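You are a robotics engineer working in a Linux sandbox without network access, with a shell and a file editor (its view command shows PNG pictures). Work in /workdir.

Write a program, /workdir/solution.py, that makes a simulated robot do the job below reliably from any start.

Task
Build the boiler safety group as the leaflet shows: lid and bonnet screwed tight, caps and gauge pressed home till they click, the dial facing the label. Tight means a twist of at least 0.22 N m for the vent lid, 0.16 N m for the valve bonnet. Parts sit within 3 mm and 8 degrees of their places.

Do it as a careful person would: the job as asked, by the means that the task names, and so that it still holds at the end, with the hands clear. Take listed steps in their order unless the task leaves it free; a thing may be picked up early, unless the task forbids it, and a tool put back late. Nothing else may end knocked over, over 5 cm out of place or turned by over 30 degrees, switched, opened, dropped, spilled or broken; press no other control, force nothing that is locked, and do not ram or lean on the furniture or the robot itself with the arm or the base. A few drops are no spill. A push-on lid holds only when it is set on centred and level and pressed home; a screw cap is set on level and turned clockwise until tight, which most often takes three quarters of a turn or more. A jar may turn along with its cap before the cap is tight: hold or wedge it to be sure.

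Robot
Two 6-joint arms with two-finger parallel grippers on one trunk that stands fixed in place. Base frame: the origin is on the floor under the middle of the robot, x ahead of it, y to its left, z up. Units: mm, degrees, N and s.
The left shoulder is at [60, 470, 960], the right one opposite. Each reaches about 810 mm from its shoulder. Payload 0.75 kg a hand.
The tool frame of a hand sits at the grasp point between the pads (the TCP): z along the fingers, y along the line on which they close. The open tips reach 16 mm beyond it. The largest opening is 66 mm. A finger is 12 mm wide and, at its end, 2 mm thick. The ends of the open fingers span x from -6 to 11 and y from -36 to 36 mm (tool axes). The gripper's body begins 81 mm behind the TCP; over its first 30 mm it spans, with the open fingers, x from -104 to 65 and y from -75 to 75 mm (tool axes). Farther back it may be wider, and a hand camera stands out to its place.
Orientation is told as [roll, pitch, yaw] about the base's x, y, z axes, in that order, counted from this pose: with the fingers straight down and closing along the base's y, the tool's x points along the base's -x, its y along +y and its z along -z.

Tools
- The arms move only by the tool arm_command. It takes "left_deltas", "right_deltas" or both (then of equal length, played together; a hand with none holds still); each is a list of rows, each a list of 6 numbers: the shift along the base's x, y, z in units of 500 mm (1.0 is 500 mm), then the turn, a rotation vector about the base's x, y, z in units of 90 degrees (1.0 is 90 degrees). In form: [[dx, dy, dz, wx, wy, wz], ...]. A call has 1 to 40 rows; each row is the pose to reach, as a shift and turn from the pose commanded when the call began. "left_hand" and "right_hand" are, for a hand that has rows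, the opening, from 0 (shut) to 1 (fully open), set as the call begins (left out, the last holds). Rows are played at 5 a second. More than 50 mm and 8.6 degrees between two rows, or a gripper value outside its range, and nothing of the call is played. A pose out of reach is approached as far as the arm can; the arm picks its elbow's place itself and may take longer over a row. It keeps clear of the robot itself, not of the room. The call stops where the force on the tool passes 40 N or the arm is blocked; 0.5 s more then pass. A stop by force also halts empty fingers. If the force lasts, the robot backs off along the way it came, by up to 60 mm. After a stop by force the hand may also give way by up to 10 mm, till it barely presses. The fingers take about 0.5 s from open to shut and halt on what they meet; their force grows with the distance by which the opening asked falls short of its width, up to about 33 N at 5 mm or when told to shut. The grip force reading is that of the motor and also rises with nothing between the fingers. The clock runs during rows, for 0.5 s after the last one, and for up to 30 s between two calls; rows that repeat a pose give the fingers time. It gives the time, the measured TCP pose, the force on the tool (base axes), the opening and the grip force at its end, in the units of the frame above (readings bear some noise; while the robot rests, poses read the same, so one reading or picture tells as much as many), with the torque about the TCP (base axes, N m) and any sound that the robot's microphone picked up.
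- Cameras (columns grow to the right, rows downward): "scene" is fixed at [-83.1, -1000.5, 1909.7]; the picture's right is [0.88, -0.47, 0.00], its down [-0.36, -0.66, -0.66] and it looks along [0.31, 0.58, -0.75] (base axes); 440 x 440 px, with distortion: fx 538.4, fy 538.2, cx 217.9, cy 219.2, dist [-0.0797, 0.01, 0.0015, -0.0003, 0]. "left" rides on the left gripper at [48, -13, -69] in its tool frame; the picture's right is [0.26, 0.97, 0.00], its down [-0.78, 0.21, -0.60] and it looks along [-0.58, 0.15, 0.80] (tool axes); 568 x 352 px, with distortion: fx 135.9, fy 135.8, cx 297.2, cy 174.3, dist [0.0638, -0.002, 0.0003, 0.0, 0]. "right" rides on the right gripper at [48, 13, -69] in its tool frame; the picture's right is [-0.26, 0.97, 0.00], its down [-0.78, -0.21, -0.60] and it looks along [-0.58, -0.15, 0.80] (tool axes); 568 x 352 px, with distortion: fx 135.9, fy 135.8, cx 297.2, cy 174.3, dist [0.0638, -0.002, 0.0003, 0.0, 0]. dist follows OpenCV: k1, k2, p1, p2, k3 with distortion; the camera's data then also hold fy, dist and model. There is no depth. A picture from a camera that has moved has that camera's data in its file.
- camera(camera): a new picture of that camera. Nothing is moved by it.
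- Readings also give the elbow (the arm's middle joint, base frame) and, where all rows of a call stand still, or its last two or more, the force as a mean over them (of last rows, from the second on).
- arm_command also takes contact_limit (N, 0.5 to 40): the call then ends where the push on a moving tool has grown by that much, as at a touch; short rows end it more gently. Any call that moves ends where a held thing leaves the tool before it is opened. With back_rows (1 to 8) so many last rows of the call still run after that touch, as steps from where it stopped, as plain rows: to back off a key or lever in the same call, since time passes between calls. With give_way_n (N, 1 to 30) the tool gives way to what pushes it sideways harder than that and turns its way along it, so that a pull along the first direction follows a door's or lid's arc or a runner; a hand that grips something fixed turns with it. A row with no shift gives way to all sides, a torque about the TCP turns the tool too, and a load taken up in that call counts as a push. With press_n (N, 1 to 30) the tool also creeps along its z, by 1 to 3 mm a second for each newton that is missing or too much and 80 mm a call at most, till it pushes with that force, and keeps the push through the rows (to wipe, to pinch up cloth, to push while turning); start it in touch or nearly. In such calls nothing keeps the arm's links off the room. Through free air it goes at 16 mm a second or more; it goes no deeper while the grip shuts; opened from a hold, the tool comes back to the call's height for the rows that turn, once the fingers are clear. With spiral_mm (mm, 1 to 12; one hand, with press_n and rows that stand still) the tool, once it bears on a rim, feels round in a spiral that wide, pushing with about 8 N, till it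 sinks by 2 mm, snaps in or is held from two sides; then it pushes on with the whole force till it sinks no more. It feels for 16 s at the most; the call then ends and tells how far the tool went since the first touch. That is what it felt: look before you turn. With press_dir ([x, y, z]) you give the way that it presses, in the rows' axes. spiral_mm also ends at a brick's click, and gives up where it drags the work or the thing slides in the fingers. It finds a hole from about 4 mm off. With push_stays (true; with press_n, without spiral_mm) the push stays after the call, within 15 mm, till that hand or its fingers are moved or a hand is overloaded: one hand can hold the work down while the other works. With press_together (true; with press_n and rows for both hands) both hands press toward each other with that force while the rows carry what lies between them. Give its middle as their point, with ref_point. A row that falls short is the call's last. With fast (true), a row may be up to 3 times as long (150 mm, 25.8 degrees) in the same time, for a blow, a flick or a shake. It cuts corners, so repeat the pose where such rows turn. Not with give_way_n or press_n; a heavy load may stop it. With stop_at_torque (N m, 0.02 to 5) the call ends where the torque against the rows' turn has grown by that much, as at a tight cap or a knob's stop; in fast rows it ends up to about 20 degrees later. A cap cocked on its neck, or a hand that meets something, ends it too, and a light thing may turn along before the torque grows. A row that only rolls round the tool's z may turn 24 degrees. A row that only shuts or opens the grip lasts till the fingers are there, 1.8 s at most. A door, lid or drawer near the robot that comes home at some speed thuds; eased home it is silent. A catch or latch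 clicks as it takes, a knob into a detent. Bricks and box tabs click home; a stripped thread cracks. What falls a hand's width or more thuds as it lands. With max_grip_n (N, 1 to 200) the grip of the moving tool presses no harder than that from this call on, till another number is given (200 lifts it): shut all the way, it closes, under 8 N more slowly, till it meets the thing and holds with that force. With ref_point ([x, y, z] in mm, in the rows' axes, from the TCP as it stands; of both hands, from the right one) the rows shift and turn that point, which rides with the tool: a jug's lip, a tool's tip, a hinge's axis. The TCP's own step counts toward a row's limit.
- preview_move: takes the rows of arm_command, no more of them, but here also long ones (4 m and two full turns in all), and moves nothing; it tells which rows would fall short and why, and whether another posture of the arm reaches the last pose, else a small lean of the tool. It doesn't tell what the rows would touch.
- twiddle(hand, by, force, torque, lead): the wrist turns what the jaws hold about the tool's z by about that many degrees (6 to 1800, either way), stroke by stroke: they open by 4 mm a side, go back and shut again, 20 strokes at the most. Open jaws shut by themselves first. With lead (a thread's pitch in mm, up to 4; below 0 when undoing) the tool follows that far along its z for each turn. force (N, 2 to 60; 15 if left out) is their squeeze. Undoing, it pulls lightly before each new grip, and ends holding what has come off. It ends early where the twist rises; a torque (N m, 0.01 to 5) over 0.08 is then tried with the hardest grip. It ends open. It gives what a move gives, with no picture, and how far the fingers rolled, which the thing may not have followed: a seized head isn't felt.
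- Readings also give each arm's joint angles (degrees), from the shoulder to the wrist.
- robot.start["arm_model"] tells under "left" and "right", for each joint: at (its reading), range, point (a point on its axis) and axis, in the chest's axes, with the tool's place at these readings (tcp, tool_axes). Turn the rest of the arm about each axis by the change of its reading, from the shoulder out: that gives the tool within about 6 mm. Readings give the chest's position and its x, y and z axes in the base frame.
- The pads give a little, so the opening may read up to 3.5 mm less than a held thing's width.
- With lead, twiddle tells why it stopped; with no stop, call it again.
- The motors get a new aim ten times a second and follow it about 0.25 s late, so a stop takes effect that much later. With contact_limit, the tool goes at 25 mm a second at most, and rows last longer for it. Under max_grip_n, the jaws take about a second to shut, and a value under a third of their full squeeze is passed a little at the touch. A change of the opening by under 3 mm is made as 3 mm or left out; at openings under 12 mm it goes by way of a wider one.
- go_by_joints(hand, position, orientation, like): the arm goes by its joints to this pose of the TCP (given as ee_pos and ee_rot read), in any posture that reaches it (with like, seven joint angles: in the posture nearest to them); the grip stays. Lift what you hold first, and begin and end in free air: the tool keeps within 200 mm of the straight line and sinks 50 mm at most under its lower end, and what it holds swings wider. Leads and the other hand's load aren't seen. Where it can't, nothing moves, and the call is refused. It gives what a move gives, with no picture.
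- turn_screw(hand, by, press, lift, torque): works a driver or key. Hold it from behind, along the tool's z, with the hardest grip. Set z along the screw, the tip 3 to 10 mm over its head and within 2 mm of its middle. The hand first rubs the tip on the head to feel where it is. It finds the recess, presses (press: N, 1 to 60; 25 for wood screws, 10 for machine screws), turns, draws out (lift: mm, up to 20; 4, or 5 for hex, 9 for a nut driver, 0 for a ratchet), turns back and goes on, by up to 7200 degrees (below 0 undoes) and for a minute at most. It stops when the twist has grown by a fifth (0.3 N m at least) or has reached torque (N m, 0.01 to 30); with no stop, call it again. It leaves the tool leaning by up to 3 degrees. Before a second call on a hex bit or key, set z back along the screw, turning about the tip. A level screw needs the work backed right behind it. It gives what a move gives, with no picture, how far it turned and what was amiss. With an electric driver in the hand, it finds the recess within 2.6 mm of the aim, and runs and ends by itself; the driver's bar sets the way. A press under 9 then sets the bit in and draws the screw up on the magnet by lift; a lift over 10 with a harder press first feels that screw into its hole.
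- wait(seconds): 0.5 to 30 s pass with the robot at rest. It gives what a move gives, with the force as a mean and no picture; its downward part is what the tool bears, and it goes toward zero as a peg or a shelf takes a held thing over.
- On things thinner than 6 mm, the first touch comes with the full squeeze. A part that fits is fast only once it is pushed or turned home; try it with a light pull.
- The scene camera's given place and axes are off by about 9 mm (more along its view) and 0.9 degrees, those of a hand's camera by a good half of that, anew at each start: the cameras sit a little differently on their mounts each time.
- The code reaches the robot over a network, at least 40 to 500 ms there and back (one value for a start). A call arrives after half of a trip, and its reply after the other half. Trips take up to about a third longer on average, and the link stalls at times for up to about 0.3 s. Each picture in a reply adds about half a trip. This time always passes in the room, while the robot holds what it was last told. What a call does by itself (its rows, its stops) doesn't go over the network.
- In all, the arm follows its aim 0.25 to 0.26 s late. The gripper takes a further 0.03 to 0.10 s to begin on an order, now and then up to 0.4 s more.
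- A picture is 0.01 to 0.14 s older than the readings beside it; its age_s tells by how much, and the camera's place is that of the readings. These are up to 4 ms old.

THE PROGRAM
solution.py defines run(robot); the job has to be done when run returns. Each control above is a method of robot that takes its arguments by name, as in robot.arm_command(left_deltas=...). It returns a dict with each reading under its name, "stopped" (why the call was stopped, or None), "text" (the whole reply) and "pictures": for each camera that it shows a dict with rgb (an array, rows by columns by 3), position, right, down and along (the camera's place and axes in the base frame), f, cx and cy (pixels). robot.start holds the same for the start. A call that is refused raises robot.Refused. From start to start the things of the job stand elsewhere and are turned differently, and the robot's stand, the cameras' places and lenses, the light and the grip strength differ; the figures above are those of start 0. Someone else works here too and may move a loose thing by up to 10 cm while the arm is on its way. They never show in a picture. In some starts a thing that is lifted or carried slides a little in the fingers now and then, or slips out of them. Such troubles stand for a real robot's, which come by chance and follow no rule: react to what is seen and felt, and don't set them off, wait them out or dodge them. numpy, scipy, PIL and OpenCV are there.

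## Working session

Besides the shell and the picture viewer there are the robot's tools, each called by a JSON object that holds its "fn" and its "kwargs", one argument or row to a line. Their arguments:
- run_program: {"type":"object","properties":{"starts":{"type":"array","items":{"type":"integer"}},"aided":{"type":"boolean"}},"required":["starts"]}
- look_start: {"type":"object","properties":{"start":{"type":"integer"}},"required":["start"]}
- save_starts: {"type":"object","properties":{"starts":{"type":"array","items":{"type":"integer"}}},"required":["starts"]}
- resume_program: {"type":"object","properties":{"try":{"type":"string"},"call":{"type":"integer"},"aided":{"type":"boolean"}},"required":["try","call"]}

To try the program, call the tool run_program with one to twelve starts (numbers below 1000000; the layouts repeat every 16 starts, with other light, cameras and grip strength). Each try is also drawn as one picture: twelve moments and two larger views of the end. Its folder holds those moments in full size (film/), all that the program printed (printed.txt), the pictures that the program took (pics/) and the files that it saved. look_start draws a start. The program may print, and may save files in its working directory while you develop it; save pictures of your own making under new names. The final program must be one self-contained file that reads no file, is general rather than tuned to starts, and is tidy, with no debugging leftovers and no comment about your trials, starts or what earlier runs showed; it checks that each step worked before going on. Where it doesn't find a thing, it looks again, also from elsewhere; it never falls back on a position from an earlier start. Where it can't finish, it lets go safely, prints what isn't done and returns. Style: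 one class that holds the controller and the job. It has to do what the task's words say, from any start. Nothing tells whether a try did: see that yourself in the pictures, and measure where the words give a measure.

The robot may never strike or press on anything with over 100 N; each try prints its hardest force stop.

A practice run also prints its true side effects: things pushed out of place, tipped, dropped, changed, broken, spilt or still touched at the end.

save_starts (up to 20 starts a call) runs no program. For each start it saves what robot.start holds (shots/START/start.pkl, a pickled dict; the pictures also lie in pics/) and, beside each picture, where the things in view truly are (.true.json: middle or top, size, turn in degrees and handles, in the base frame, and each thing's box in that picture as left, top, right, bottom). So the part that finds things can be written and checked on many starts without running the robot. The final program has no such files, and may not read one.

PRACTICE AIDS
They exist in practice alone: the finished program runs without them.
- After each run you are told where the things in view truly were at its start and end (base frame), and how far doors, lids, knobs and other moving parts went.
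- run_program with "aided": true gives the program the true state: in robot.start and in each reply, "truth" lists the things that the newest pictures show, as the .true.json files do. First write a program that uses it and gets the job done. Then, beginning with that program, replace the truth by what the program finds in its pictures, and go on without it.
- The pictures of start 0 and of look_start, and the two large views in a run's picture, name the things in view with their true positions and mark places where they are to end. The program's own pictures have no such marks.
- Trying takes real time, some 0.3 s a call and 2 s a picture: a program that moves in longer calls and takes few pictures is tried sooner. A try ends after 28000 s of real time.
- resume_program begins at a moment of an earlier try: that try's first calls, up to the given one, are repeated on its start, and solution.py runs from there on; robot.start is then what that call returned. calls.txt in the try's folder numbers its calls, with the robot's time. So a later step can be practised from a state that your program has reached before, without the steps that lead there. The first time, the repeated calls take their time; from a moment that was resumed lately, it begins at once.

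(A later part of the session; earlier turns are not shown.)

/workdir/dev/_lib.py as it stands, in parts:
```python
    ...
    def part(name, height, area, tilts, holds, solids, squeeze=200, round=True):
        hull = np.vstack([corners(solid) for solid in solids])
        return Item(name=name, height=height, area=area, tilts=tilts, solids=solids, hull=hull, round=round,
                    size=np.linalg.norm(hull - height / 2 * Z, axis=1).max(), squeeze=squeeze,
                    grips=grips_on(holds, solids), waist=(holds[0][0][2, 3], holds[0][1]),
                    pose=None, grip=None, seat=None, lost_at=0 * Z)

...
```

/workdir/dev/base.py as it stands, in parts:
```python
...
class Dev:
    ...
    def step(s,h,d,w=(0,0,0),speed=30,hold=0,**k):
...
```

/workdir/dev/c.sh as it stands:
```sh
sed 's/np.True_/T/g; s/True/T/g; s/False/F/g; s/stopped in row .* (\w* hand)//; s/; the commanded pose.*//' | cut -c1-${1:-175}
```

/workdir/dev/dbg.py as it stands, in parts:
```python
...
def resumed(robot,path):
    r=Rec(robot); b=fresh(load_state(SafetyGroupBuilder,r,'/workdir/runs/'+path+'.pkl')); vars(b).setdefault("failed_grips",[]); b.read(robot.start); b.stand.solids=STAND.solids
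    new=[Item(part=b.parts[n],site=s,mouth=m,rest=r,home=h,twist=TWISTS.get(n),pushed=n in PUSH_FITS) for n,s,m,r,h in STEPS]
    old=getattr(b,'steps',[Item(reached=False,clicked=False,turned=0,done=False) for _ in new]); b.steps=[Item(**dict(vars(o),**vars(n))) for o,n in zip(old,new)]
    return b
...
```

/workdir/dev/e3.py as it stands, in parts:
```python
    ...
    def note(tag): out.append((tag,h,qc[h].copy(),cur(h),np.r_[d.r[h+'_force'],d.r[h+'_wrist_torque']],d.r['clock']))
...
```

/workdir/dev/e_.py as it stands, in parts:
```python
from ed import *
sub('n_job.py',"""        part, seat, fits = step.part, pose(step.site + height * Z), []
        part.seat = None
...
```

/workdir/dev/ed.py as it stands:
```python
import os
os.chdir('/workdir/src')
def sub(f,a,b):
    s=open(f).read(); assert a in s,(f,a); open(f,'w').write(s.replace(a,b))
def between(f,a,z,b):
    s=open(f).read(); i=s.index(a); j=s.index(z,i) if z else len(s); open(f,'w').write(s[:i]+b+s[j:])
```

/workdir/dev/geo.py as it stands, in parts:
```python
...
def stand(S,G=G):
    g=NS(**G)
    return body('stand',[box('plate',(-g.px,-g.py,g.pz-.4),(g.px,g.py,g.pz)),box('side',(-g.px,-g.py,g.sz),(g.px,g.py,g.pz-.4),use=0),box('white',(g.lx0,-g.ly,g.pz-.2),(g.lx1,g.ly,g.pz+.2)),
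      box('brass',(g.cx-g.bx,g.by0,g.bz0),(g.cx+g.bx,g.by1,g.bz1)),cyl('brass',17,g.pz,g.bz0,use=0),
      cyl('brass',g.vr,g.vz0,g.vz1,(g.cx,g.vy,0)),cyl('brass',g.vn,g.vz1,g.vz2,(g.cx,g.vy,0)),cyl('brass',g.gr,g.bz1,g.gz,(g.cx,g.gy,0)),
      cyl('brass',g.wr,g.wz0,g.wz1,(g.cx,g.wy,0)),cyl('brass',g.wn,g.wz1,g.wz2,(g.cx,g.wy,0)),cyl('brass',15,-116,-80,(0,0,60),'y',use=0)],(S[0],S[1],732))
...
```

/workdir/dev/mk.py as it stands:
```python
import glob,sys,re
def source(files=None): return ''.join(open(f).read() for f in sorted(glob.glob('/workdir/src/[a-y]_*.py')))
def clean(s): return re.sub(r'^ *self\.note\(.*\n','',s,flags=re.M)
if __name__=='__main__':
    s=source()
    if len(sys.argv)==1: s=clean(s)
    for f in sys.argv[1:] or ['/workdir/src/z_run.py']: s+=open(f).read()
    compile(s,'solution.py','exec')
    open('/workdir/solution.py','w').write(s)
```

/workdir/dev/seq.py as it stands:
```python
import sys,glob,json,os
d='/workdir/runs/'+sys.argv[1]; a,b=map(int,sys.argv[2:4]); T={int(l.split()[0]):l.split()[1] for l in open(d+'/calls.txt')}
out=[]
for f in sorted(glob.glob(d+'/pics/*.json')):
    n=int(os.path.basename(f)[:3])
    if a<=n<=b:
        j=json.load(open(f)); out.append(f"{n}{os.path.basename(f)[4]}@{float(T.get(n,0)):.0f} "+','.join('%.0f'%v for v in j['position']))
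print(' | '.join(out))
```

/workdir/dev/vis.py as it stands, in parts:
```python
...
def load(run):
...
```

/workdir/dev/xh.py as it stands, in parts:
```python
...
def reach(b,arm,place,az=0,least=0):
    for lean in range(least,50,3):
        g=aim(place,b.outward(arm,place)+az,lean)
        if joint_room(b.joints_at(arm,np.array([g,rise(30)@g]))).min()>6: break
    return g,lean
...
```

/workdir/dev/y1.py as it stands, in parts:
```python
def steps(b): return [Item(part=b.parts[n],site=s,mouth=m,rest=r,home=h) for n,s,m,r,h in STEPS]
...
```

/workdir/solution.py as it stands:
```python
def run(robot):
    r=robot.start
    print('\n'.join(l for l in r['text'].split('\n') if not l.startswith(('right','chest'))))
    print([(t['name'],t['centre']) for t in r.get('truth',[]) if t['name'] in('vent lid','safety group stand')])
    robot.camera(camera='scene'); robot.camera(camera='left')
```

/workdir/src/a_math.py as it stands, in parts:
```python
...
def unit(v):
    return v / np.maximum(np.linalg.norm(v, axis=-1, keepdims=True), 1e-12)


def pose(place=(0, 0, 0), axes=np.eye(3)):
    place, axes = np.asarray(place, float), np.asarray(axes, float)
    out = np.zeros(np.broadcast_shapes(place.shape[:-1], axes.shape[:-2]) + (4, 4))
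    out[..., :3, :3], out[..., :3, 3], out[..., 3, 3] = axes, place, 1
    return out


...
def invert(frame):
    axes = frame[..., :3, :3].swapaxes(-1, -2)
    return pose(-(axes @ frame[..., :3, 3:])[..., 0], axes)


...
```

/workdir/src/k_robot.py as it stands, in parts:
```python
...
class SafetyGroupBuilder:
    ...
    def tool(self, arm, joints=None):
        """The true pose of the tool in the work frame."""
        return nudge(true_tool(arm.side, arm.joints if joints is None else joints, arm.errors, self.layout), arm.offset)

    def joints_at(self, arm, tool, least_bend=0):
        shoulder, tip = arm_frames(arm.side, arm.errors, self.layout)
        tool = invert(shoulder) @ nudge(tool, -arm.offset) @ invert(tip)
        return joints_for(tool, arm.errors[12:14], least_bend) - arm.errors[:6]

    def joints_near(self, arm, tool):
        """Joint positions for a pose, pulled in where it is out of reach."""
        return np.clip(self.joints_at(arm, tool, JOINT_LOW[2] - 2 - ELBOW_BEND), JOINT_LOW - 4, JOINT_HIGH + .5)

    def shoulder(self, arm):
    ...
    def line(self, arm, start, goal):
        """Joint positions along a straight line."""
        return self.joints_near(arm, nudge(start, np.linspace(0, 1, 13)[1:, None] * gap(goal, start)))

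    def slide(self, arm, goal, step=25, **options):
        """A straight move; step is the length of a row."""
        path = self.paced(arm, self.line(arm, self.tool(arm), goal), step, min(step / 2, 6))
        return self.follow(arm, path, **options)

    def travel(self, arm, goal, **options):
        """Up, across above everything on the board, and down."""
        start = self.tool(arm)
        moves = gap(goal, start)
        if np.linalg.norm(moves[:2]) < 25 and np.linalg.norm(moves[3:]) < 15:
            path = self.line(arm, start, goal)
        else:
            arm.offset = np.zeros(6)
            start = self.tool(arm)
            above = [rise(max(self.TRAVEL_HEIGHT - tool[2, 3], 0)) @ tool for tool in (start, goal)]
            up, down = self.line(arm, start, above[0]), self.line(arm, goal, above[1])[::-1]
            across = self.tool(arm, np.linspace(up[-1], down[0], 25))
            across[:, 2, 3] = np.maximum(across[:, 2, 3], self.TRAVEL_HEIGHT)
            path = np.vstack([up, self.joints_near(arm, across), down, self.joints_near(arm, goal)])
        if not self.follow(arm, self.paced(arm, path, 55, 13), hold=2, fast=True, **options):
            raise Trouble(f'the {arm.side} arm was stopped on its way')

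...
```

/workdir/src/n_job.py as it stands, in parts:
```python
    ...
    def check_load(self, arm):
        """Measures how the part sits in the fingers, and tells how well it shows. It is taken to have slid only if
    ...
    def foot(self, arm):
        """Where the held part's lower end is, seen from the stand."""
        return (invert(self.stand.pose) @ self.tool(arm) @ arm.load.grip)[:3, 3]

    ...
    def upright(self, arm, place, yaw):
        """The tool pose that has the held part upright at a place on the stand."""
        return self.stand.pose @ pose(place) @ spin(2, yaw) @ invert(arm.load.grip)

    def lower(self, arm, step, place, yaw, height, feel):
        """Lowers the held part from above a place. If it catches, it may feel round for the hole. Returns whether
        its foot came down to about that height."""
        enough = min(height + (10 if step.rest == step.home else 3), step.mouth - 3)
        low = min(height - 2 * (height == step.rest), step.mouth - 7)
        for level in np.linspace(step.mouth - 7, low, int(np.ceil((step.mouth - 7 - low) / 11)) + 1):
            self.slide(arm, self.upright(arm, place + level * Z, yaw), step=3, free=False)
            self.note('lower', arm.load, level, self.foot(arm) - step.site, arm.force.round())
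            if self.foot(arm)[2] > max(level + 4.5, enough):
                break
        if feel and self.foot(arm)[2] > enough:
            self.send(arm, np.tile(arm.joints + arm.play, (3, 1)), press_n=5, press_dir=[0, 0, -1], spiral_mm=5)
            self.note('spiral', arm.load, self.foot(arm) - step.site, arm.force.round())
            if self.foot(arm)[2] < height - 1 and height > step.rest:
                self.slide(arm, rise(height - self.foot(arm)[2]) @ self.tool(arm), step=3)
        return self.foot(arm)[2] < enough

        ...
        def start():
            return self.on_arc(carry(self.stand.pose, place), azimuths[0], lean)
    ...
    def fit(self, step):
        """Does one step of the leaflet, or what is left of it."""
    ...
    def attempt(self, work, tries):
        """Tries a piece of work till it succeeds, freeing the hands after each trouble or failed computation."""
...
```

{"fn": "resume_program", "kwargs": {
  "try": "044_start205",
  "call": 144,
  "aided": true
}}

```text
start 205: the program ran to its end; ended at 287 s after 2 calls; force stops 1, the hardest at 40 N; side effects: group lid is still touched; group lid does not stay where it was left; picture: runs/045_start205/film.png
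truly, at the start (base frame, mm): float middle [361.0, 121.0, 736.0], turned -89.0 degrees; fibre washer middle [483.0, 360.0, 741.0], turned -90.0 degrees; valve spindle middle [428.0, -220.0, 762.0], turned 153.0 degrees; spring middle [442.0, -289.0, 749.0], turned -1.0 degrees; spring collar middle [410.0, 9.0, 736.0], turned -140.0 degrees; vent lid middle [670.0, 114.0, 748.0], turned -29.0 degrees; vent cap middle [498.0, 225.0, 739.0], turned 101.0 degrees; valve bonnet middle [671.0, -198.0, 750.0], turned 110.0 degrees; valve cap middle [419.0, -121.0, 741.0], turned -64.0 degrees; pressure gauge middle [610.0, 16.0, 747.0], turned 93.0 degrees; safety group stand middle [523.0, 70.0, 782.0], turned -90.0 degrees; safety group kit board middle [553.0, 70.0, 735.0], turned -90.0 degrees
truly, at the end (base frame, mm): float middle [522.0, 145.0, 816.0], turned 69.0 degrees; fibre washer middle [523.0, 146.0, 821.0], turned 2.0 degrees; valve spindle middle [428.0, -220.0, 762.0], turned 153.0 degrees; spring middle [442.0, -289.0, 749.0], turned -1.0 degrees; spring collar middle [410.0, 9.0, 736.0], turned -140.0 degrees; vent lid middle [524.0, 144.0, 874.0], turned -179.0 degrees; vent cap middle [498.0, 225.0, 739.0], turned 101.0 degrees; valve bonnet middle [657.0, -203.0, 750.0], turned -165.0 degrees; valve cap middle [419.0, -121.0, 741.0], turned -64.0 degrees; pressure gauge middle [610.0, 16.0, 747.0], turned 93.0 degrees; safety group stand middle [523.0, 70.0, 782.0], turned -90.0 degrees; safety group kit board middle [553.0, 70.0, 735.0], turned -90.0 degrees; leaflet middle [855.0, 79.0, 853.0], turned -93.0 degrees
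clock: 286.3
left_ee_pos: [524.4, 139.0, 883.9]
left_ee_rot: [-0.7, -12.0, -55.7]
left_force: [0.8, 0.1, 0.0]
left_mean force: [1.05, -0.61, 0.2]
left_wrist_torque: [0.07, 0.05, -0.01]
left_gripper_width: 49.4
left_finger_force: 30.3
left_joint angles: [33.7, 40.7, 0.0, 62.7, 5.5, 65.9, -23.9]
left_elbow: [259.9, 336.2, 1149.0]
left joints allow a turn about the tool's z of: [150.0, -200.0]
stops so far: 2, the hardest at 40 N
[('vent lid', [524.0, 144.0, 875.0]), ('safety group stand', [523.0, 70.0, 782.0])]
```

```bash
cd /workdir/runs; python ../dev/seq.py 044_start205 0 80; sed -n '1,30p' 044_start205/calls.txt | awk '{printf "%s@%s ",$1,$2}'; echo; python ../dev/seq.py 041_start189 0 40
```

```text
0l@0 282,114,1117 | 0r@0 285,-104,1116 | 0s@0 348,692,1434 | 5l@14 384,154,1022 | 8l@17 464,115,953 | 10l@21 528,257,979 | 13l@26 488,385,976 | 15l@29 576,511,982 | 18l@32 587,328,975 | 20l@36 554,179,969 | 23l@41 350,228,980 | 25l@44 339,466,982 | 29r@51 429,-88,1022 | 32r@57 416,2,932 | 34r@60 528,-193,957 | 37r@63 496,-268,980 | 39r@66 579,-392,998 | 42r@102 559,-234,950 | 44r@106 528,-98,933 | 47r@117 363,-108,984 | 49r@120 344,-350,989 | 54l@127 357,175,871 | 56l@133 298,122,879 | 59l@138 367,102,926 | 62l@140 254,97,806 | 74l@163 541,170,981 | 75r@163 360,98,924 | 77l@167 540,166,966 | 79r@171 360,98,923
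1@4.8 2@7.3 3@10.2 4@10.3 5@13.6 6@13.8 7@17.3 8@17.4 9@20.7 10@20.8 11@23.7 12@23.9 13@26.5 14@26.7 15@29.3 16@29.5 17@32.4 18@32.5 19@35.6 20@35.9 21@38.0 22@41.1 23@41.2 24@44.2 25@44.4 26@47.7 27@47.9 28@51.0 29@51.2 30@54.1 
0l@0 262,159,1123 | 0r@0 274,-133,1125 | 0s@0 311,660,1463 | 5l@13 382,154,1019 | 8l@16 466,117,955 | 10l@19 530,256,983 | 13l@24 490,387,973 | 15l@27 577,512,983 | 18l@30 585,329,980 | 20l@33 556,181,965 | 23l@38 351,227,982 | 25l@40 340,467,980 | 29r@47 425,-85,1020 | 31r@50 420,-0,932 | 34r@54 534,-175,972 | 36r@57 498,-268,976 | 39r@60 578,-394,996
```

```bash
cd /workdir/runs; sed -n '36,56p' 044_start205/calls.txt | awk '{printf "%s@%s ",$1,$2}'; echo;  sed -n '36,56p' 041_start189/calls.txt | awk '{printf "%s@%s ",$1,$2}'; echo; python ../dev/seq.py 041_start189 36 70; head -3 041_start189/notes.txt | cut -c1-120; for s in 200 201 202 203 204 206 207; do python ../dev/seq.py 044_start$s 36 50; done
```

```text
36@62.5 37@62.7 38@65.9 39@66.1 40@68.1 41@101.2 42@101.5 43@105.4 44@105.6 45@109.1 46@109.4 47@117.3 48@117.5 49@120.4 50@121.5 51@122.6 52@123.7 53@124.8 54@126.9 55@128.8 56@132.9 
36@57.1 37@57.1 38@60.0 39@60.1 40@62.0 41@95.0 42@95.0 43@98.7 44@98.8 45@102.0 46@102.1 47@108.7 48@108.8 49@111.6 50@112.6 51@113.6 52@114.6 53@115.6 54@116.6 55@118.6 56@120.4 
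36r@57 498,-268,976 | 39r@60 578,-394,996 | 41r@95 560,-232,952 | 44r@99 527,-97,932 | 46r@102 362,-108,984 | 49r@112 342,-354,988 | 53l@116 358,176,873 | 55l@119 298,122,876 | 58l@128 366,104,927 | 61l@130 256,94,809
46 102 find float (0.77 0.77 0.77 0.77 0.43)  |T [-162.0 50.0 4.0] err [-0.8 0.8 0.4] foot -15.0 tilt 90/90
48 109 take float left w 11.6 cost 17 lean 40 True score 0.80 [0.8 0.1 0.3]  |T [-162.0 50.0 4.0] err [-0.1 1.1 0.6] foo
55 119 shut float [1.1 -0.5 1.0] [0.1 -0.1 0.2] 10.6  |T [-160.0 50.0 5.0] err [-2.1 1.1 -0.4] foot -15.0 tilt 90/90
37r@73 446,-220,970 | 39r@76 526,-350,985 | 42r@112 526,-180,967 | 44r@117 486,-57,933 | 47r@128 312,-52,978 | 49r@131 298,-316,987
37r@63 396,-270,969 | 39r@67 477,-388,983 | 42r@102 512,-205,992 | 44r@106 460,-75,944 | 47r@116 271,-106,980 | 49r@118 247,-361,984
37r@63 496,-223,970 | 39r@66 578,-348,986 | 42r@102 558,-189,954 | 44r@106 514,-59,916 | 47r@116 364,-59,977 | 49r@120 350,-313,985
36r@57 540,-309,966 | 39r@60 603,-435,983 | 41r@94 600,-269,953 | 44r@98 562,-130,932 | 46r@101 406,-147,978 | 49r@114 390,-399,985
37r@66 543,-313,974 | 39r@70 604,-440,982 | 42r@105 602,-275,957 | 44r@109 568,-138,930 | 47r@122 406,-148,989 | 49r@126 389,-398,983
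37r@71 447,-262,973 | 39r@75 527,-392,985 | 42r@110 545,-208,974 | 44r@115 486,-87,942 | 47r@125 314,-100,982 | 49r@127 291,-357,983
37r@64 488,-355,970 | 39r@67 573,-480,984 | 42r@103 588,-306,977 | 44r@107 543,-158,957 | 47r@120 348,-200,982 | 49r@124 340,-436,984
```

```bash
cd /workdir/runs; python - <<'EOF'
import glob,os
d='044_start205'; C=[l.split() for l in open(d+'/calls.txt')]; cam=[c for c in C if c[-1]=='camera']
P=[os.path.basename(f)[:-5] for f in sorted(glob.glob(d+'/pics/*.json'))][3:]
print(len(cam),len(P)); m={c[0]:p for c,p in zip(cam,P)}
print(' '.join(f"{c[0]}@{c[1]}"+(f"[{m[c[0]]}]" if c[0] in m else '' if c[-1]=='arm_command' else c[-1]) for c in C[104:140]))
EOF
```

```text
179 179
105@214.9[129_left] 106@215.4[130_right] 107@219.3 108@221.9 109@222.1[133_left] 110@225.4 111@225.6[136_left] 112@230.0 113@230.3[138_left] 114@233.2 115@234.3 116@235.4 117@236.6 118@237.8 119@239.9 120@241.6 121@243.2 122@245.0 123@246.1 124@247.6 125@249.3 126@250.4 127@253.5 128@253.7[155_left] 129@255.3 130@257.2 131@258.7 132@260.8 133@263.7 134@263.9[162_left] 135@267.8 136@267.9[164_left] 137@273.1 138@273.4[166_left] 139@276.2 140@277.4
```

{"fn": "resume_program", "kwargs": {
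  "try": "044_start205",
  "call": 121,
  "aided": true
}}

```text
start 205: the program ran to its end; ended at 244 s after 2 calls; force stops 0; side effects: group lid is still touched; picture: runs/046_start205/film.png
truly, at the start (base frame, mm): float middle [361.0, 121.0, 736.0], turned -89.0 degrees; fibre washer middle [483.0, 360.0, 741.0], turned -90.0 degrees; valve spindle middle [428.0, -220.0, 762.0], turned 153.0 degrees; spring middle [442.0, -289.0, 749.0], turned -1.0 degrees; spring collar middle [410.0, 9.0, 736.0], turned -140.0 degrees; vent lid middle [670.0, 114.0, 748.0], turned -29.0 degrees; vent cap middle [498.0, 225.0, 739.0], turned 101.0 degrees; valve bonnet middle [671.0, -198.0, 750.0], turned 110.0 degrees; valve cap middle [419.0, -121.0, 741.0], turned -64.0 degrees; pressure gauge middle [610.0, 16.0, 747.0], turned 93.0 degrees; safety group stand middle [523.0, 70.0, 782.0], turned -90.0 degrees; safety group kit board middle [553.0, 70.0, 735.0], turned -90.0 degrees
truly, at the end (base frame, mm): float middle [522.0, 145.0, 816.0], turned 69.0 degrees; fibre washer middle [523.0, 146.0, 821.0], turned 2.0 degrees; valve spindle middle [428.0, -220.0, 762.0], turned 153.0 degrees; spring middle [442.0, -289.0, 749.0], turned -1.0 degrees; spring collar middle [410.0, 9.0, 736.0], turned -140.0 degrees; vent lid middle [651.0, 127.0, 816.0], turned -28.0 degrees; vent cap middle [498.0, 225.0, 739.0], turned 101.0 degrees; valve bonnet middle [657.0, -203.0, 750.0], turned -165.0 degrees; valve cap middle [419.0, -121.0, 741.0], turned -64.0 degrees; pressure gauge middle [610.0, 16.0, 747.0], turned 93.0 degrees; safety group kit board middle [553.0, 70.0, 735.0], turned -90.0 degrees; safety group stand middle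 [523.0, 70.0, 782.0], turned -90.0 degrees; leaflet middle [855.0, 79.0, 853.0], turned -93.0 degrees
clock: 243.2
left_ee_pos: [645.7, 118.5, 826.5]
left_ee_rot: [-1.6, -27.0, -25.0]
left_force: [-3.9, 2.9, -1.7]
left_wrist_torque: [0.12, 0.1, -0.01]
left_gripper_width: 49.4
left_finger_force: 29.8
left_joint angles: [31.3, 63.4, 0.0, 33.6, -1.5, 56.1, 6.4]
left_elbow: [311.8, 317.0, 1041.1]
left joints allow a turn about the tool's z of: [180.0, -170.0]
stops so far: 1
stopped in row 5 (left hand): the arm was blocked; the commanded pose is now the measured one
[('vent lid', [646.0, 122.0, 814.0]), ('safety group stand', [523.0, 70.0, 782.0])]
```

{"fn": "resume_program", "kwargs": {
  "try": "044_start205",
  "call": 124,
  "aided": true
}}

```text
start 205: the program ran to its end; ended at 248 s after 2 calls; force stops 1, the hardest at 40 N; side effects: group lid is still touched; picture: runs/047_start205/film.png
truly, at the start (base frame, mm): float middle [361.0, 121.0, 736.0], turned -89.0 degrees; fibre washer middle [483.0, 360.0, 741.0], turned -90.0 degrees; valve spindle middle [428.0, -220.0, 762.0], turned 153.0 degrees; spring middle [442.0, -289.0, 749.0], turned -1.0 degrees; spring collar middle [410.0, 9.0, 736.0], turned -140.0 degrees; vent lid middle [670.0, 114.0, 748.0], turned -29.0 degrees; vent cap middle [498.0, 225.0, 739.0], turned 101.0 degrees; valve bonnet middle [671.0, -198.0, 750.0], turned 110.0 degrees; valve cap middle [419.0, -121.0, 741.0], turned -64.0 degrees; pressure gauge middle [610.0, 16.0, 747.0], turned 93.0 degrees; safety group stand middle [523.0, 70.0, 782.0], turned -90.0 degrees; safety group kit board middle [553.0, 70.0, 735.0], turned -90.0 degrees
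truly, at the end (base frame, mm): float middle [522.0, 145.0, 816.0], turned 69.0 degrees; fibre washer middle [523.0, 146.0, 821.0], turned 2.0 degrees; valve spindle middle [428.0, -220.0, 762.0], turned 153.0 degrees; spring middle [442.0, -289.0, 749.0], turned -1.0 degrees; spring collar middle [410.0, 9.0, 736.0], turned -140.0 degrees; vent lid middle [634.0, 143.0, 843.0], turned -33.0 degrees; vent cap middle [498.0, 225.0, 739.0], turned 101.0 degrees; valve cap middle [419.0, -121.0, 741.0], turned -64.0 degrees; pressure gauge middle [610.0, 16.0, 747.0], turned 93.0 degrees; safety group stand middle [523.0, 70.0, 782.0], turned -90.0 degrees; safety group kit board middle [553.0, 70.0, 735.0], turned -90.0 degrees; leaflet middle [855.0, 79.0, 853.0], turned -93.0 degrees; blue thermometer middle [648.0, 574.0, 743.0], turned -90.0 degrees; air vent middle [710.0, 574.0, 762.0], turned -90.0 degrees
clock: 247.6
left_ee_pos: [634.2, 139.9, 853.9]
left_ee_rot: [-1.4, -21.7, -29.6]
left_force: [-7.1, 3.1, -2.3]
left_wrist_torque: [0.02, -0.11, 0.02]
left_gripper_width: 49.4
left_finger_force: 29.8
left_joint angles: [29.4, 59.9, 0.0, 33.9, 1.6, 64.6, -0.9]
left_elbow: [311.8, 328.0, 1059.1]
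left joints allow a turn about the tool's z of: [170.0, -170.0]
stops so far: 2, the hardest at 40 N
stopped in row 4 (left hand): the force on the tool passed its limit at 40 N (the readings are from after the stop); the commanded pose is now the measured one
[('vent lid', [633.0, 144.0, 842.0]), ('safety group stand', [523.0, 70.0, 782.0])]
```

```bash
cd /workdir; cp solution_044.py solution.py; cd runs; python ../dev/seq.py 044_start203 85 215; echo; python ../dev/seq.py 044_start206 85 215
```

```text
88l@182 511,133,936 | 89r@182 454,-83,916 | 93l@184 504,366,880 | 95l@187 474,290,877 | 97l@190 417,410,850 | 100l@194 490,254,840 | 109l@207 513,132,917 | 110r@210 529,-94,955 | 113l@214 514,137,903 | 114r@217 529,-94,955 | 121l@229 515,132,931 | 122r@233 530,-94,954 | 129l@238 549,207,910 | 132l@242 464,91,907 | 134l@246 554,180,954 | 136l@246 506,90,956 | 138l@249 523,139,931 | 148l@268 494,84,885 | 149r@268 557,-120,891 | 151l@271 495,90,874 | 152r@275 558,-119,891 | 161l@291 493,90,902 | 162r@291 558,-120,891 | 169l@297 548,208,910 | 172l@301 464,91,910 | 174l@304 554,181,961 | 176l@304 504,92,950 | 178l@311 508,88,926 | 191l@334 537,174,892 | 192r@337 415,-24,956 | 194l@338 537,173,880 | 195r@340 416,-24,956 | 204l@348 536,174,903 | 205r@348 416,-23,956 | 209l@352 648,407,879 | 211l@365 639,311,880 | 213l@366 619,349,841

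89l@206 382,136,894 | 90r@209 490,-50,871 | 94l@217 399,412,879 | 96l@218 372,338,879 | 99l@222 350,420,852 | 101l@226 390,370,863 | 114l@243 431,131,942 | 115r@244 490,-69,898 | 118l@250 425,138,921 | 119r@252 490,-69,897 | 126l@262 428,132,932 | 127r@265 490,-70,896 | 135l@282 426,134,928 | 136r@287 490,-70,895 | 146l@303 411,140,942 | 148r@310 491,-70,894 | 156l@319 450,254,912 | 158l@322 359,144,913 | 160l@325 463,206,964 | 162l@328 413,145,965 | 165l@332 428,147,953 | 178l@362 403,160,924 | 179r@363 453,-62,919 | 181l@366 407,160,909 | 182r@367 452,-62,918 | 192l@385 405,158,941 | 193r@387 453,-63,916 | 200l@399 451,255,911 | 202l@403 357,143,912 | 204l@408 462,210,966 | 206l@413 408,142,963 | 209l@419 402,153,935
```

```bash
cd /workdir/dev; cat > pc.py <<'EOF'
# crops round a base-frame point from a run's pictures: RUN x y z half n1,n2..
import sys,glob,json,cv2,numpy as np
ims=[]; a=sys.argv[1:]
while a:
    run,P,half,ns=a[0],np.array(a[1].split(','),float),float(a[2]),a[3]; a=a[4:]
    for n in ns.split(','):
        for f in sorted(glob.glob(f'/workdir/runs/{run}/pics/{int(n):03d}_*.png')):
            j=json.load(open(f[:-3]+'json')); im=cv2.imread(f); e=np.array(j['position']); R=np.array([j['right'],j['down'],j['along']])
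            z=P-e; z/=np.linalg.norm(z); x=np.cross(z,[0,0,1.]); x/=np.linalg.norm(x); y=np.cross(z,x); g=np.linspace(-half,half,280)
            L=(P+g[None,:,None]*x+g[:,None,None]*y-e)@R.T; u=L[...,:2]/np.maximum(L[...,2:],1); r2=(u**2).sum(-1,keepdims=True); k=j['dist']
            px=(u*(1+k[0]*r2+k[1]*r2**2)*[j['f'],j['fy']]+[j['cx'],j['cy']]).astype(np.float32)
            c=cv2.remap(im,px,None,cv2.INTER_CUBIC); cv2.putText(c,run[-3:]+' '+f.split('/')[-1][:-4],(4,16),0,.5,(0,255,255),2); ims.append(c)
n=6; ims+=[ims[0]*0]*(-len(ims)%n); cv2.imwrite('/workdir/v/a.png',np.vstack([np.hstack(ims[i:i+n]) for i in range(0,len(ims),n)]))
EOF
python pc.py 044_start203 573,95,828 55 121,122,129,132,161,162,169,172,204,205 044_start206 473,145,828 55 126,127,146,148,156,158,192,193
```

```text
(no output)
```

View /workdir/v/a.png

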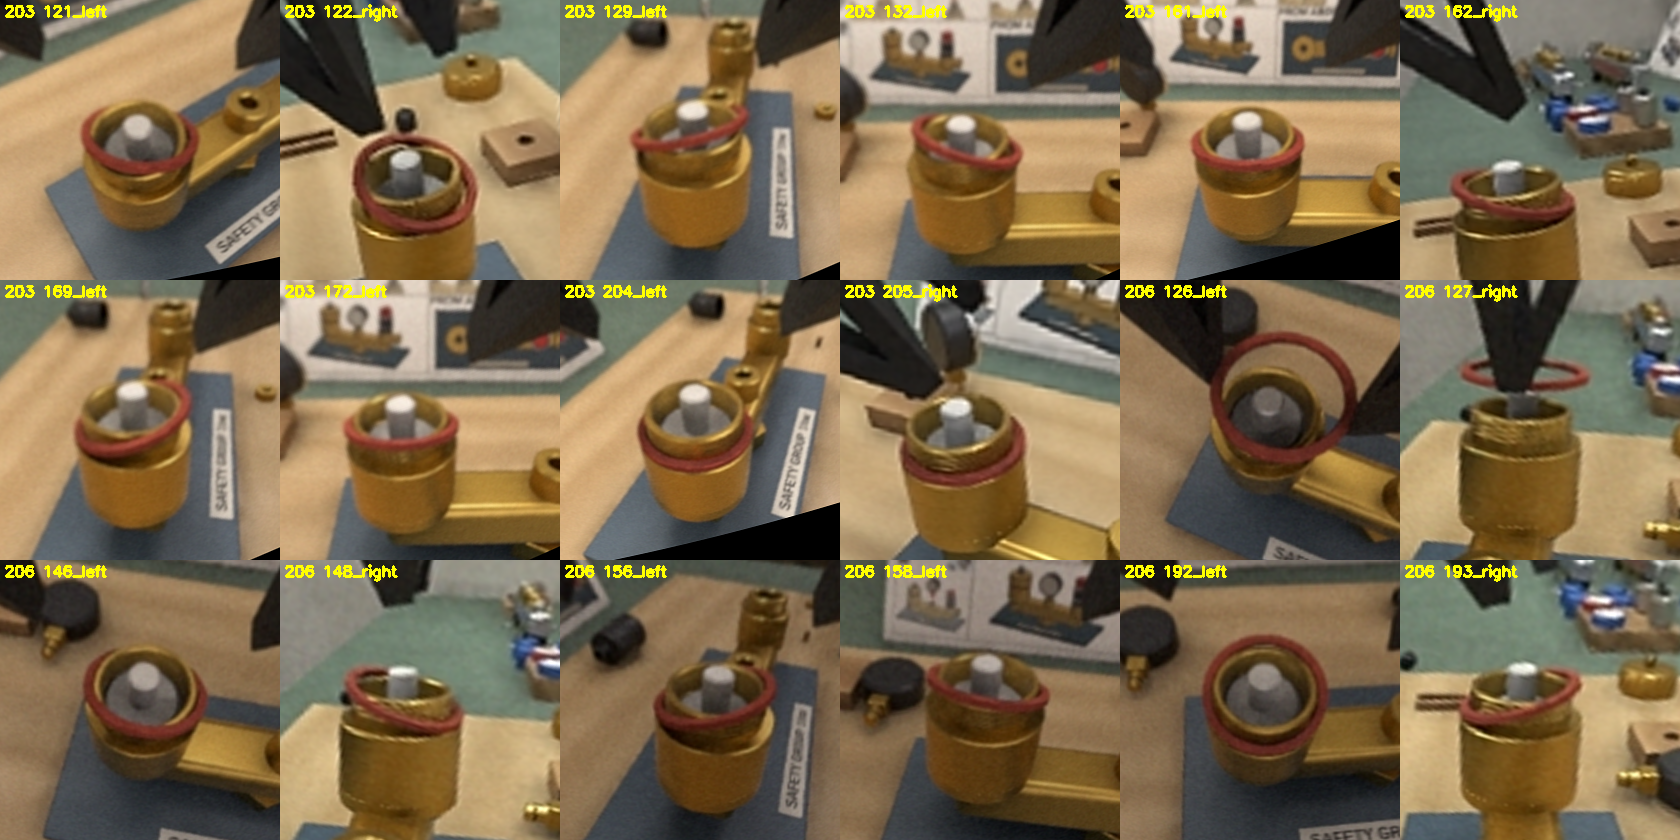

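```bash
cd /workdir/dev; cp -r ../src ../src_bak_044; cat > e1.py <<'EOF'
from ed import *
sub('k_robot.py','''    def joints_near(self, arm, tool):
        """Joint positions for a pose, pulled in where it is out of reach."""
        return np.clip(self.joints_at(arm, tool, JOINT_LOW[2] - 2 - ELBOW_BEND), JOINT_LOW - 4, JOINT_HIGH + .5)
''','''    def joints_near(self, arm, tool, least_elbow=JOINT_LOW[2] - 2):
        """Joint positions for a pose, pulled in where it is out of reach."""
        return np.clip(self.joints_at(arm, tool, least_elbow - ELBOW_BEND), JOINT_LOW - 4, JOINT_HIGH + .5)
''')
sub('k_robot.py','"""Up, across above everything on the board, and down."""','"""Up, across above everything on the board with the elbow well bent, and down."""')
sub('k_robot.py',"""            up, down = self.line(""","""            above = self.tool(arm, self.joints_near(arm, np.array(above), least_elbow=50))
            up, down = self.line(""")
sub('n_job.py',"    def lower(self",'''    def slip_over(self, arm, step, place, yaw):
        """Lowers a ring just past a rim. If one side hangs on the rim, the ring is drawn toward that side. Returns
        the place above which it is then."""
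        self.slide(arm, self.upright(arm, place + (step.mouth - 4.5) * Z, yaw), step=3, free=False)
        self.check_load(arm)
        uphill = -(invert(self.stand.pose) @ arm.load.pose)[:3, 2] * [1, 1, 0]
        if np.linalg.norm(uphill) < .07:
            return place
        self.slide(arm, pose(3 * unit(uphill)) @ self.tool(arm), step=3, free=False)
        self.note('drawn', arm.load, uphill * 57, self.foot(arm) - step.site, arm.force.round())
        return self.foot(arm) * [1, 1, 0] + unit(uphill)

    def lower(self''')
sub('n_job.py',"""        enough = min(height + (10""","""        if step.part.solids[0].bore:
            place = self.slip_over(arm, step, place, yaw)
        enough = min(height + (10""")
EOF
python e1.py; cat > y7.py <<'EOF'

def run(robot):
    b=resumed(robot,'041_start%d/s1'%(182 if robot.start['clock']<150 else 188)); st=b.steps[1]
    for k in range(7):
        st.part.seat=None; st.reached=False
        ok=b.attempt(lambda:b.fit(st),4); print(k,ok)
        if not ok: break
EOF
python mk.py rec.py dbg.py y7.py
```

```text
(no output)
```

{"fn": "resume_program", "kwargs": {
  "try": "041_start182",
  "call": 72,
  "aided": true
}}

```text
start 182: the program ran to its end; ended at 1412 s after 773 calls; force stops 0; side effects: none; picture: runs/048_start182/film.png
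truly, at the start (base frame, mm): float middle [376.0, 27.0, 744.0], turned -47.0 degrees; fibre washer middle [483.0, 210.0, 741.0], turned -90.0 degrees; valve spindle middle [516.0, -351.0, 762.0], turned 10.0 degrees; spring middle [423.0, -246.0, 749.0], turned 51.0 degrees; spring collar middle [406.0, -150.0, 736.0], turned -78.0 degrees; vent lid middle [635.0, 269.0, 748.0], turned 62.0 degrees; vent cap middle [443.0, 117.0, 739.0], turned -164.0 degrees; valve bonnet middle [687.0, -105.0, 750.0], turned -9.0 degrees; valve cap middle [460.0, -350.0, 741.0], turned 89.0 degrees; pressure gauge middle [678.0, 190.0, 744.0], turned -154.0 degrees; safety group stand middle [523.0, -80.0, 782.0], turned -90.0 degrees; safety group kit board middle [553.0, -80.0, 735.0], turned -90.0 degrees
truly, at the end (base frame, mm): float middle [523.0, -6.0, 816.0], turned -107.0 degrees; fibre washer middle [523.0, -4.0, 821.0], turned -156.0 degrees; spring middle [423.0, -246.0, 749.0], turned 51.0 degrees; spring collar middle [406.0, -150.0, 736.0], turned -78.0 degrees; vent lid middle [635.0, 269.0, 748.0], turned 62.0 degrees; vent cap middle [443.0, 117.0, 739.0], turned -164.0 degrees; valve bonnet middle [688.0, -102.0, 750.0], turned 60.0 degrees; valve cap middle [460.0, -350.0, 741.0], turned 89.0 degrees; pressure gauge middle [678.0, 190.0, 744.0], turned -154.0 degrees; blue thermometer middle [648.0, 424.0, 743.0], turned -90.0 degrees; red thermometer middle [648.0, 496.0, 743.0], turned -90.0 degrees; blue valve cap middle [633.0, 565.0, 735.0], turned -90.0 degrees; square parts block middle [679.0, 460.0, 733.0], turned -90.0 degrees; air vent middle [710.0, 424.0, 762.0], turned -90.0 degrees
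0 True
1 True
Trouble: the fibre washer has slid in the fingers.
2 True
Trouble: the fibre washer has slid in the fingers.
Trouble: the fibre washer slipped out of the fingers.
3 True
Trouble: the fibre washer does not sit right.
Trouble: the fibre washer does not sit right.
Trouble: the fibre washer does not sit right.
4 True
Trouble: the fibre washer slipped out of the fingers.
Trouble: the fibre washer is nowhere to be seen.
Trouble: the fibre washer is nowhere to be seen.
Trouble: the fibre washer is nowhere to be seen.
5 False
```

```bash
cd /workdir/runs; grep -v " find \| shut \| take " 048_start182/notes.txt | sed 's/ washer//; s/(\[[^)]*) (\[/([/; s/seat .*) \[/seat [/' | sh ../dev/c.sh 125 | cut -d' ' -f1,3- | head -70
```

```text
89 load ([0.7 0.0 0.0 -0.9] 0.79 170)  |T [0.0 74.0 127.0] err [0.5 0.1 0.5] foot 125.0 tilt 1/1
92 load ([0.0 -0.0 -0.0 0.0] 0.77 181)  |T [1.0 74.0 115.0] err [0.5 0.0 0.3] foot 113.0 tilt 1/1
96 aimed [0.9 -0.2 105.4] 92  |T [1.0 74.0 107.0] err [-0.1 0.8 -0.1] foot 105.0 tilt 1/0
99 load ([-0.3 -0.2 -0.2 -7.6] 0.48 144)  |T [0.0 75.0 94.0] err [-0.4 0.1 0.6] foot 90.0 tilt 5/5
100 drawn [3.2 -3.5 -0.0] [0.8 0.3 89.1] [-7.0 8.0 1.0]  |T [0.0 75.0 91.0] err [0.7 0.4 -0.4] foot 88.0 tilt 3/4
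101 lower 93.5 [0.9 0.5 90.4] [-7.0 6.0 -0.0]  |T [1.0 75.0 92.0] err [-0.1 0.5 -0.1] foot 88.0 tilt 3/1
102 lower 92 [0.1 -0.3 89.3] [1.0 -0.0 -2.0]  |T [0.0 74.0 91.0] err [0.1 0.7 -0.2] foot 88.0 tilt 3/1
106 seat [0.3 -0.3 0.2 -0.6 -0.9 -0.0]  |T [0.0 75.0 89.0] err [0.3 -0.3 0.7] foot 88.0 tilt 0/1
127 load ([-0.9 -0.1 1.0 16.5] 0.87 157)  |T [4.0 79.0 130.0] err [-0.5 -0.2 0.6] foot 120.0 tilt 15/16
130 load ([0.2 0.0 -0.3 0.3] 0.7 166)  |T [1.0 74.0 109.0] err [-0.5 0.1 0.6] foot 107.0 tilt 0/0
134 aimed [1.3 -1.2 105.8] 92  |T [2.0 74.0 107.0] err [-0.7 -0.2 0.3] foot 106.0 tilt 0/0
137 load ([-0.1 0.1 -0.2 -0.1] 0.55 118)  |T [0.0 75.0 98.0] err [-0.9 0.2 0.3] foot 96.0 tilt 0/0
138 lower 93.5 [0.1 0.4 95.0] [-2.0 -1.0 2.0]  |T [1.0 75.0 97.0] err [-0.9 0.4 -0.5] foot 95.0 tilt 1/0
139 lower 92 [-0.9 0.4 90.7] [-2.0 -3.0 1.0]  |T [0.0 75.0 92.0] err [-0.9 0.4 0.2] foot 90.0 tilt 1/0
143 seat [-0.2 0.2 0.4 -0.4 1.1 0.0]  |T [0.0 75.0 89.0] err [-0.2 0.2 0.9] foot 88.0 tilt 0/1
164 load ([0.2 -0.1 4.1 -15.9] 0.78 185)  |T [2.0 77.0 124.0] err [0.1 -0.2 0.6] foot 113.0 tilt 16/16
167 load ([0.2 0.1 -0.3 0.9] 0.82 175)  |T [-12.0 64.0 119.0] err [0.1 0.0 0.5] foot 117.0 tilt 1/1
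167 TROUBLE  the fibre has slid in the fingers 
172 load ([-0.0 -0.0 0.4 -0.5] 0.92 133)  |T [34.0 -196.0 28.0] err [-0.7 -1.4 0.6] foot 26.0 tilt 1/1
193 load ([0.8 -0.0 -0.3 -0.6] 0.83 183)  |T [-2.0 76.0 125.0] err [-0.7 -0.4 1.1] foot 124.0 tilt 1/1
196 load ([0.1 -0.0 0.0 0.0] 0.84 178)  |T [2.0 74.0 112.0] err [-1.0 -0.4 0.5] foot 110.0 tilt 1/0
198 aimed [0.3 -0.4 104.6] 92  |T [0.0 74.0 106.0] err [-0.7 -0.2 0.1] foot 104.0 tilt 1/0
201 load ([-0.1 0.0 0.2 -1.5] 0.56 141)  |T [-1.0 76.0 97.0] err [-0.4 -1.0 0.4] foot 95.0 tilt 2/2
202 lower 93.5 [-0.7 -0.7 93.4] [-6.0 -6.0 1.0]  |T [-1.0 74.0 95.0] err [-0.7 -0.5 -0.1] foot 93.0 tilt 1/0
203 lower 92 [-0.6 -0.6 93.1] [-3.0 -4.0 1.0]  |T [-1.0 74.0 95.0] err [-0.6 -0.4 -0.4] foot 93.0 tilt 1/0
207 seat [-0.1 -0.1 0.8 -0.5 0.6 0.0]  |T [0.0 75.0 89.0] err [-1.0 -0.9 1.3] foot 88.0 tilt 0/1
225 load ([-1.6 -0.1 1.0 11.0] 0.8 149)  |T [1.0 80.0 130.0] err [-1.1 -0.9 0.2] foot 123.0 tilt 10/10
228 load ([0.1 -0.1 0.0 0.2] 0.69 147)  |T [2.0 74.0 109.0] err [-0.7 -0.4 0.2] foot 107.0 tilt 1/0
228 TROUBLE  the fibre has slid in the fingers 
233 TROUBLE  the fibre slipped out of the fingers 
240 seat [-0.2 0.0 11.0 0.3 1.1 -0.0]  |T [29.0 -180.0 1.0] err [-29.4 255.1 99.5] foot 0.0 tilt 0/1
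258 load ([-1.5 -0.1 -0.3 -1.3] 0.78 172)  |T [-2.0 77.0 128.0] err [0.5 0.4 0.1] foot 125.0 tilt 2/2
261 load ([0.0 -0.0 -0.1 0.3] 0.75 172)  |T [2.0 73.0 106.0] err [-0.4 0.5 0.5] foot 104.0 tilt 1/1
264 aimed [-0.3 -0.6 106.5] 92  |T [0.0 75.0 108.0] err [-0.6 -0.5 -0.0] foot 106.0 tilt 1/0
267 load ([0.4 0.2 -0.1 0.5] 0.64 133)  |T [0.0 75.0 100.0] err [-0.3 0.4 0.3] foot 98.0 tilt 0/1
268 lower 93.5 [0.3 0.3 98.1] [6.0 5.0 0.0]  |T [0.0 76.0 100.0] err [-0.0 -0.6 -0.4] foot 98.0 tilt 1/0
271 load ([-0.4 -0.2 0.1 -1.1] 0.81 175)  |T [0.0 75.0 114.0] err [-0.1 -0.3 0.2] foot 112.0 tilt 1/1
275 aimed [-0.8 -1.7 102.2] 92  |T [-1.0 73.0 104.0] err [0.2 0.2 -0.3] foot 102.0 tilt 1/1
278 load ([0.1 0.3 -0.9 2.8] 0.54 127)  |T [0.0 75.0 98.0] err [-0.3 -0.3 0.5] foot 96.0 tilt 1/1
279 lower 93.5 [0.4 0.2 97.0] [6.0 6.0 -1.0]  |T [1.0 75.0 98.0] err [-0.6 0.0 0.5] foot 97.0 tilt 1/0
280 lower 92 [0.2 0.3 94.9] [0.0 2.0 2.0]  |T [1.0 75.0 96.0] err [-0.8 0.1 0.4] foot 94.0 tilt 1/0
284 seat [0.4 0.3 0.5 0.2 1.2 -0.0]  |T [1.0 75.0 89.0] err [-0.5 0.1 1.0] foot 88.0 tilt 0/1
302 load ([0.7 -0.1 -0.1 -0.9] 0.79 154)  |T [-1.0 77.0 130.0] err [0.6 -0.1 0.2] foot 127.0 tilt 2/2
305 load ([-0.0 0.0 -0.1 -0.7] 0.76 142)  |T [-2.0 74.0 106.0] err [0.2 0.0 0.9] foot 105.0 tilt 0/0
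309 aimed [-0.1 -0.8 104.3] 92  |T [0.0 74.0 106.0] err [-0.1 0.0 -0.2] foot 104.0 tilt 0/0
312 load ([0.1 0.0 0.1 -0.0] 0.68 138)  |T [1.0 75.0 102.0] err [0.4 0.1 0.4] foot 100.0 tilt 0/1
313 lower 93.5 [0.1 0.3 96.7] [-0.0 -0.0 2.0]  |T [0.0 75.0 98.0] err [0.2 0.1 0.2] foot 93.0 tilt 8/0
314 lower 92 [-0.0 0.2 94.6] [-1.0 -2.0 2.0]  |T [0.0 75.0 96.0] err [0.0 0.0 0.1] foot 90.0 tilt 12/0
318 seat [0.6 0.4 5.8 -7.2 8.1 0.0]  |T [0.0 75.0 96.0] err [0.8 0.4 -0.7] foot 89.0 tilt 12/11
318 TROUBLE  the fibre does not sit right 
326 seat [0.0 0.2 6.8 -7.6 7.8 0.0]  |T [0.0 75.0 96.0] err [0.7 0.1 0.3] foot 89.0 tilt 12/11
344 load ([-0.5 -0.0 -1.5 7.0] 0.71 147)  |T [-1.0 79.0 130.0] err [0.3 0.2 0.2] foot 126.0 tilt 6/6
347 load ([0.1 0.0 -0.4 0.2] 0.75 132)  |T [2.0 73.0 111.0] err [0.7 -0.5 0.1] foot 109.0 tilt 0/0
351 aimed [0.3 0.0 105.9] 92  |T [0.0 75.0 108.0] err [0.7 -0.2 -0.6] foot 106.0 tilt 0/0
354 load ([0.1 -0.4 -0.3 3.6] 0.58 95)  |T [1.0 76.0 101.0] err [-0.1 -0.3 0.5] foot 99.0 tilt 3/3
355 lower 93.5 [2.8 1.0 98.0] [0.0 0.0 3.0]  |T [3.0 76.0 100.0] err [0.2 -0.2 -0.5] foot 94.0 tilt 10/0
356 lower 92 [1.5 0.4 95.9] [1.0 1.0 1.0]  |T [2.0 76.0 98.0] err [-0.1 -0.9 -0.5] foot 88.0 tilt 19/1
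360 seat [0.8 0.6 9.3 -4.1 14.4 0.0]  |T [1.0 75.0 97.0] err [0.7 0.5 1.8] foot 87.0 tilt 18/15
360 TROUBLE  the fibre does not sit right 
368 seat [0.7 0.4 7.9 -5.3 17.0 0.2]  |T [1.0 75.0 97.0] err [0.4 0.4 0.3] foot 87.0 tilt 18/18
384 load ([0.4 0.1 -1.0 0.1] 0.69 176)  |T [-1.0 78.0 127.0] err [1.0 -0.1 0.4] foot 125.0 tilt 1/1
387 load ([0.1 -0.0 -0.4 -0.2] 0.72 179)  |T [-1.0 75.0 112.0] err [0.4 -0.4 0.3] foot 110.0 tilt 1/1
391 aimed [-0.5 0.3 103.7] 92  |T [0.0 75.0 105.0] err [-0.2 0.2 0.2] foot 103.0 tilt 0/0
394 load ([0.2 -0.4 -0.5 16.0] 0.54 105)  |T [1.0 75.0 98.0] err [0.6 0.1 -0.1] foot 89.0 tilt 15/16
395 drawn [-15.0 -3.8 -0.0] [0.5 0.1 96.8] [5.0 7.0 -2.0]  |T [1.0 75.0 98.0] err [0.2 0.1 0.2] foot 89.0 tilt 18/15
396 lower 93.5 [1.7 0.4 95.0] [-0.0 -2.0 3.0]  |T [1.0 75.0 97.0] err [1.0 0.3 -0.5] foot 88.0 tilt 18/0
397 lower 92 [1.7 0.4 95.0] [-1.0 -3.0 4.0]  |T [1.0 75.0 97.0] err [1.0 0.3 -0.5] foot 88.0 tilt 18/0
401 seat [1.1 0.1 8.1 -5.3 16.2 -0.9]  |T [1.0 75.0 97.0] err [0.8 0.1 0.6] foot 87.0 tilt 18/17
401 TROUBLE  the fibre does not sit right 
409 seat [0.8 0.3 8.3 -4.7 15.9 0.9]  |T [1.0 75.0 97.0] err [0.5 0.2 0.7] foot 87.0 tilt 18/17
```

```bash
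cd /workdir/runs; awk '$1>409' 048_start182/notes.txt | grep -v " find \| shut " | sed 's/ washer//; s/(\[[^)]*) (\[/([/; s/seat .*) \[/seat [/' | sh ../dev/c.sh 135 | cut -d' ' -f1,3- | head -18; cd ../dev; grep -n "lost_at" ../src/*.py; grep -n "slip_over" ../src/*.py
```

```text
415 take right w 50 cost 21 lean 27 T score 0.54 [0.5 -0.1 -0.5]  |T [1.0 75.0 97.0] err [1.1 0.4 -1.1] foot 87.0 tilt 18/18
428 load ([-2.1 -0.1 2.1 0.7] 0.7 177)  |T [0.0 80.0 131.0] err [0.7 -0.3 0.6] foot 129.0 tilt 1/1
431 load ([0.2 0.1 0.3 0.2] 0.67 180)  |T [1.0 73.0 109.0] err [0.1 0.3 0.3] foot 107.0 tilt 1/1
435 aimed [0.4 1.0 105.6] 92  |T [0.0 76.0 107.0] err [0.7 -0.1 0.1] foot 106.0 tilt 0/0
438 load ([0.1 0.2 -0.5 3.0] 0.57 154)  |T [2.0 78.0 102.0] err [-0.1 -0.4 0.4] foot 100.0 tilt 2/2
439 lower 93.5 [3.1 3.3 99.0] [2.0 3.0 6.0]  |T [3.0 78.0 101.0] err [0.3 0.1 -0.5] foot 97.0 tilt 5/1
442 load ([-0.4 -0.5 -0.1 5.4] 0.61 147)  |T [0.0 75.0 108.0] err [0.1 -0.3 -0.1] foot 103.0 tilt 6/6
442 aimed [-0.4 -0.3 106.4] 92  |T [0.0 75.0 108.0] err [0.1 -0.3 -0.1] foot 103.0 tilt 6/6
445 load ([0.6 -0.2 -0.3 5.3] 0.51 101)  |T [1.0 77.0 101.0] err [0.2 -0.9 -0.2] foot 97.0 tilt 4/4
446 drawn [-4.1 -1.5 -0.0] [-1.4 2.2 103.5] [4.0 6.0 -2.0]  |T [-1.0 78.0 106.0] err [0.1 -1.0 -1.0] foot 102.0 tilt 4/4
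447 lower 93.5 [-0.4 3.3 100.1] [-1.0 -0.0 3.0]  |T [0.0 79.0 102.0] err [-0.0 -0.9 -0.4] foot 100.0 tilt 1/0
450 load ([-0.3 -0.0 0.1 0.9] 0.75 98)  |T [1.0 77.0 114.0] err [0.8 -0.6 -0.1] foot 112.0 tilt 0/0
452 aimed [0.4 0.3 105.5] 92  |T [0.0 76.0 107.0] err [0.4 -0.6 0.0] foot 106.0 tilt 0/0
455 load ([-0.9 -0.0 -1.7 -13.8] 0.65 115)  |T [-1.0 75.0 97.0] err [-0.6 -0.8 -0.2] foot 87.0 tilt 15/14
456 drawn [13.4 1.4 -0.0] [-0.4 -0.8 90.5] [-6.0 -5.0 6.0]  |T [0.0 75.0 92.0] err [-0.8 -0.7 -0.1] foot 87.0 tilt 5/13
457 lower 93.5 [-1.7 -1.3 89.1] [-2.0 -3.0 1.0]  |T [-1.0 74.0 91.0] err [-0.7 -0.1 -0.4] foot 88.0 tilt 2/0
458 lower 92 [-1.5 -1.4 88.7] [-2.0 -4.0 2.0]  |T [-1.0 74.0 90.0] err [-0.5 -0.2 0.2] foot 88.0 tilt 2/0
462 seat [-0.6 -0.3 0.7 0.6 0.2 0.0]  |T [-1.0 74.0 89.0] err [0.4 0.7 1.2] foot 88.0 tilt 0/1
../src/d_parts.py:43:                    pose=None, grip=None, seat=None, lost_at=0 * Z)
../src/l_find.py:89:        mistakes, place = [], part.lost_at
../src/n_job.py:367:                part.lost_at, part.pose, part.grip = tool[:3, 3], None, None
../src/n_job.py:127:    def slip_over(self, arm, step, place, yaw):
../src/n_job.py:143:            place = self.slip_over(arm, step, place, yaw)
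```

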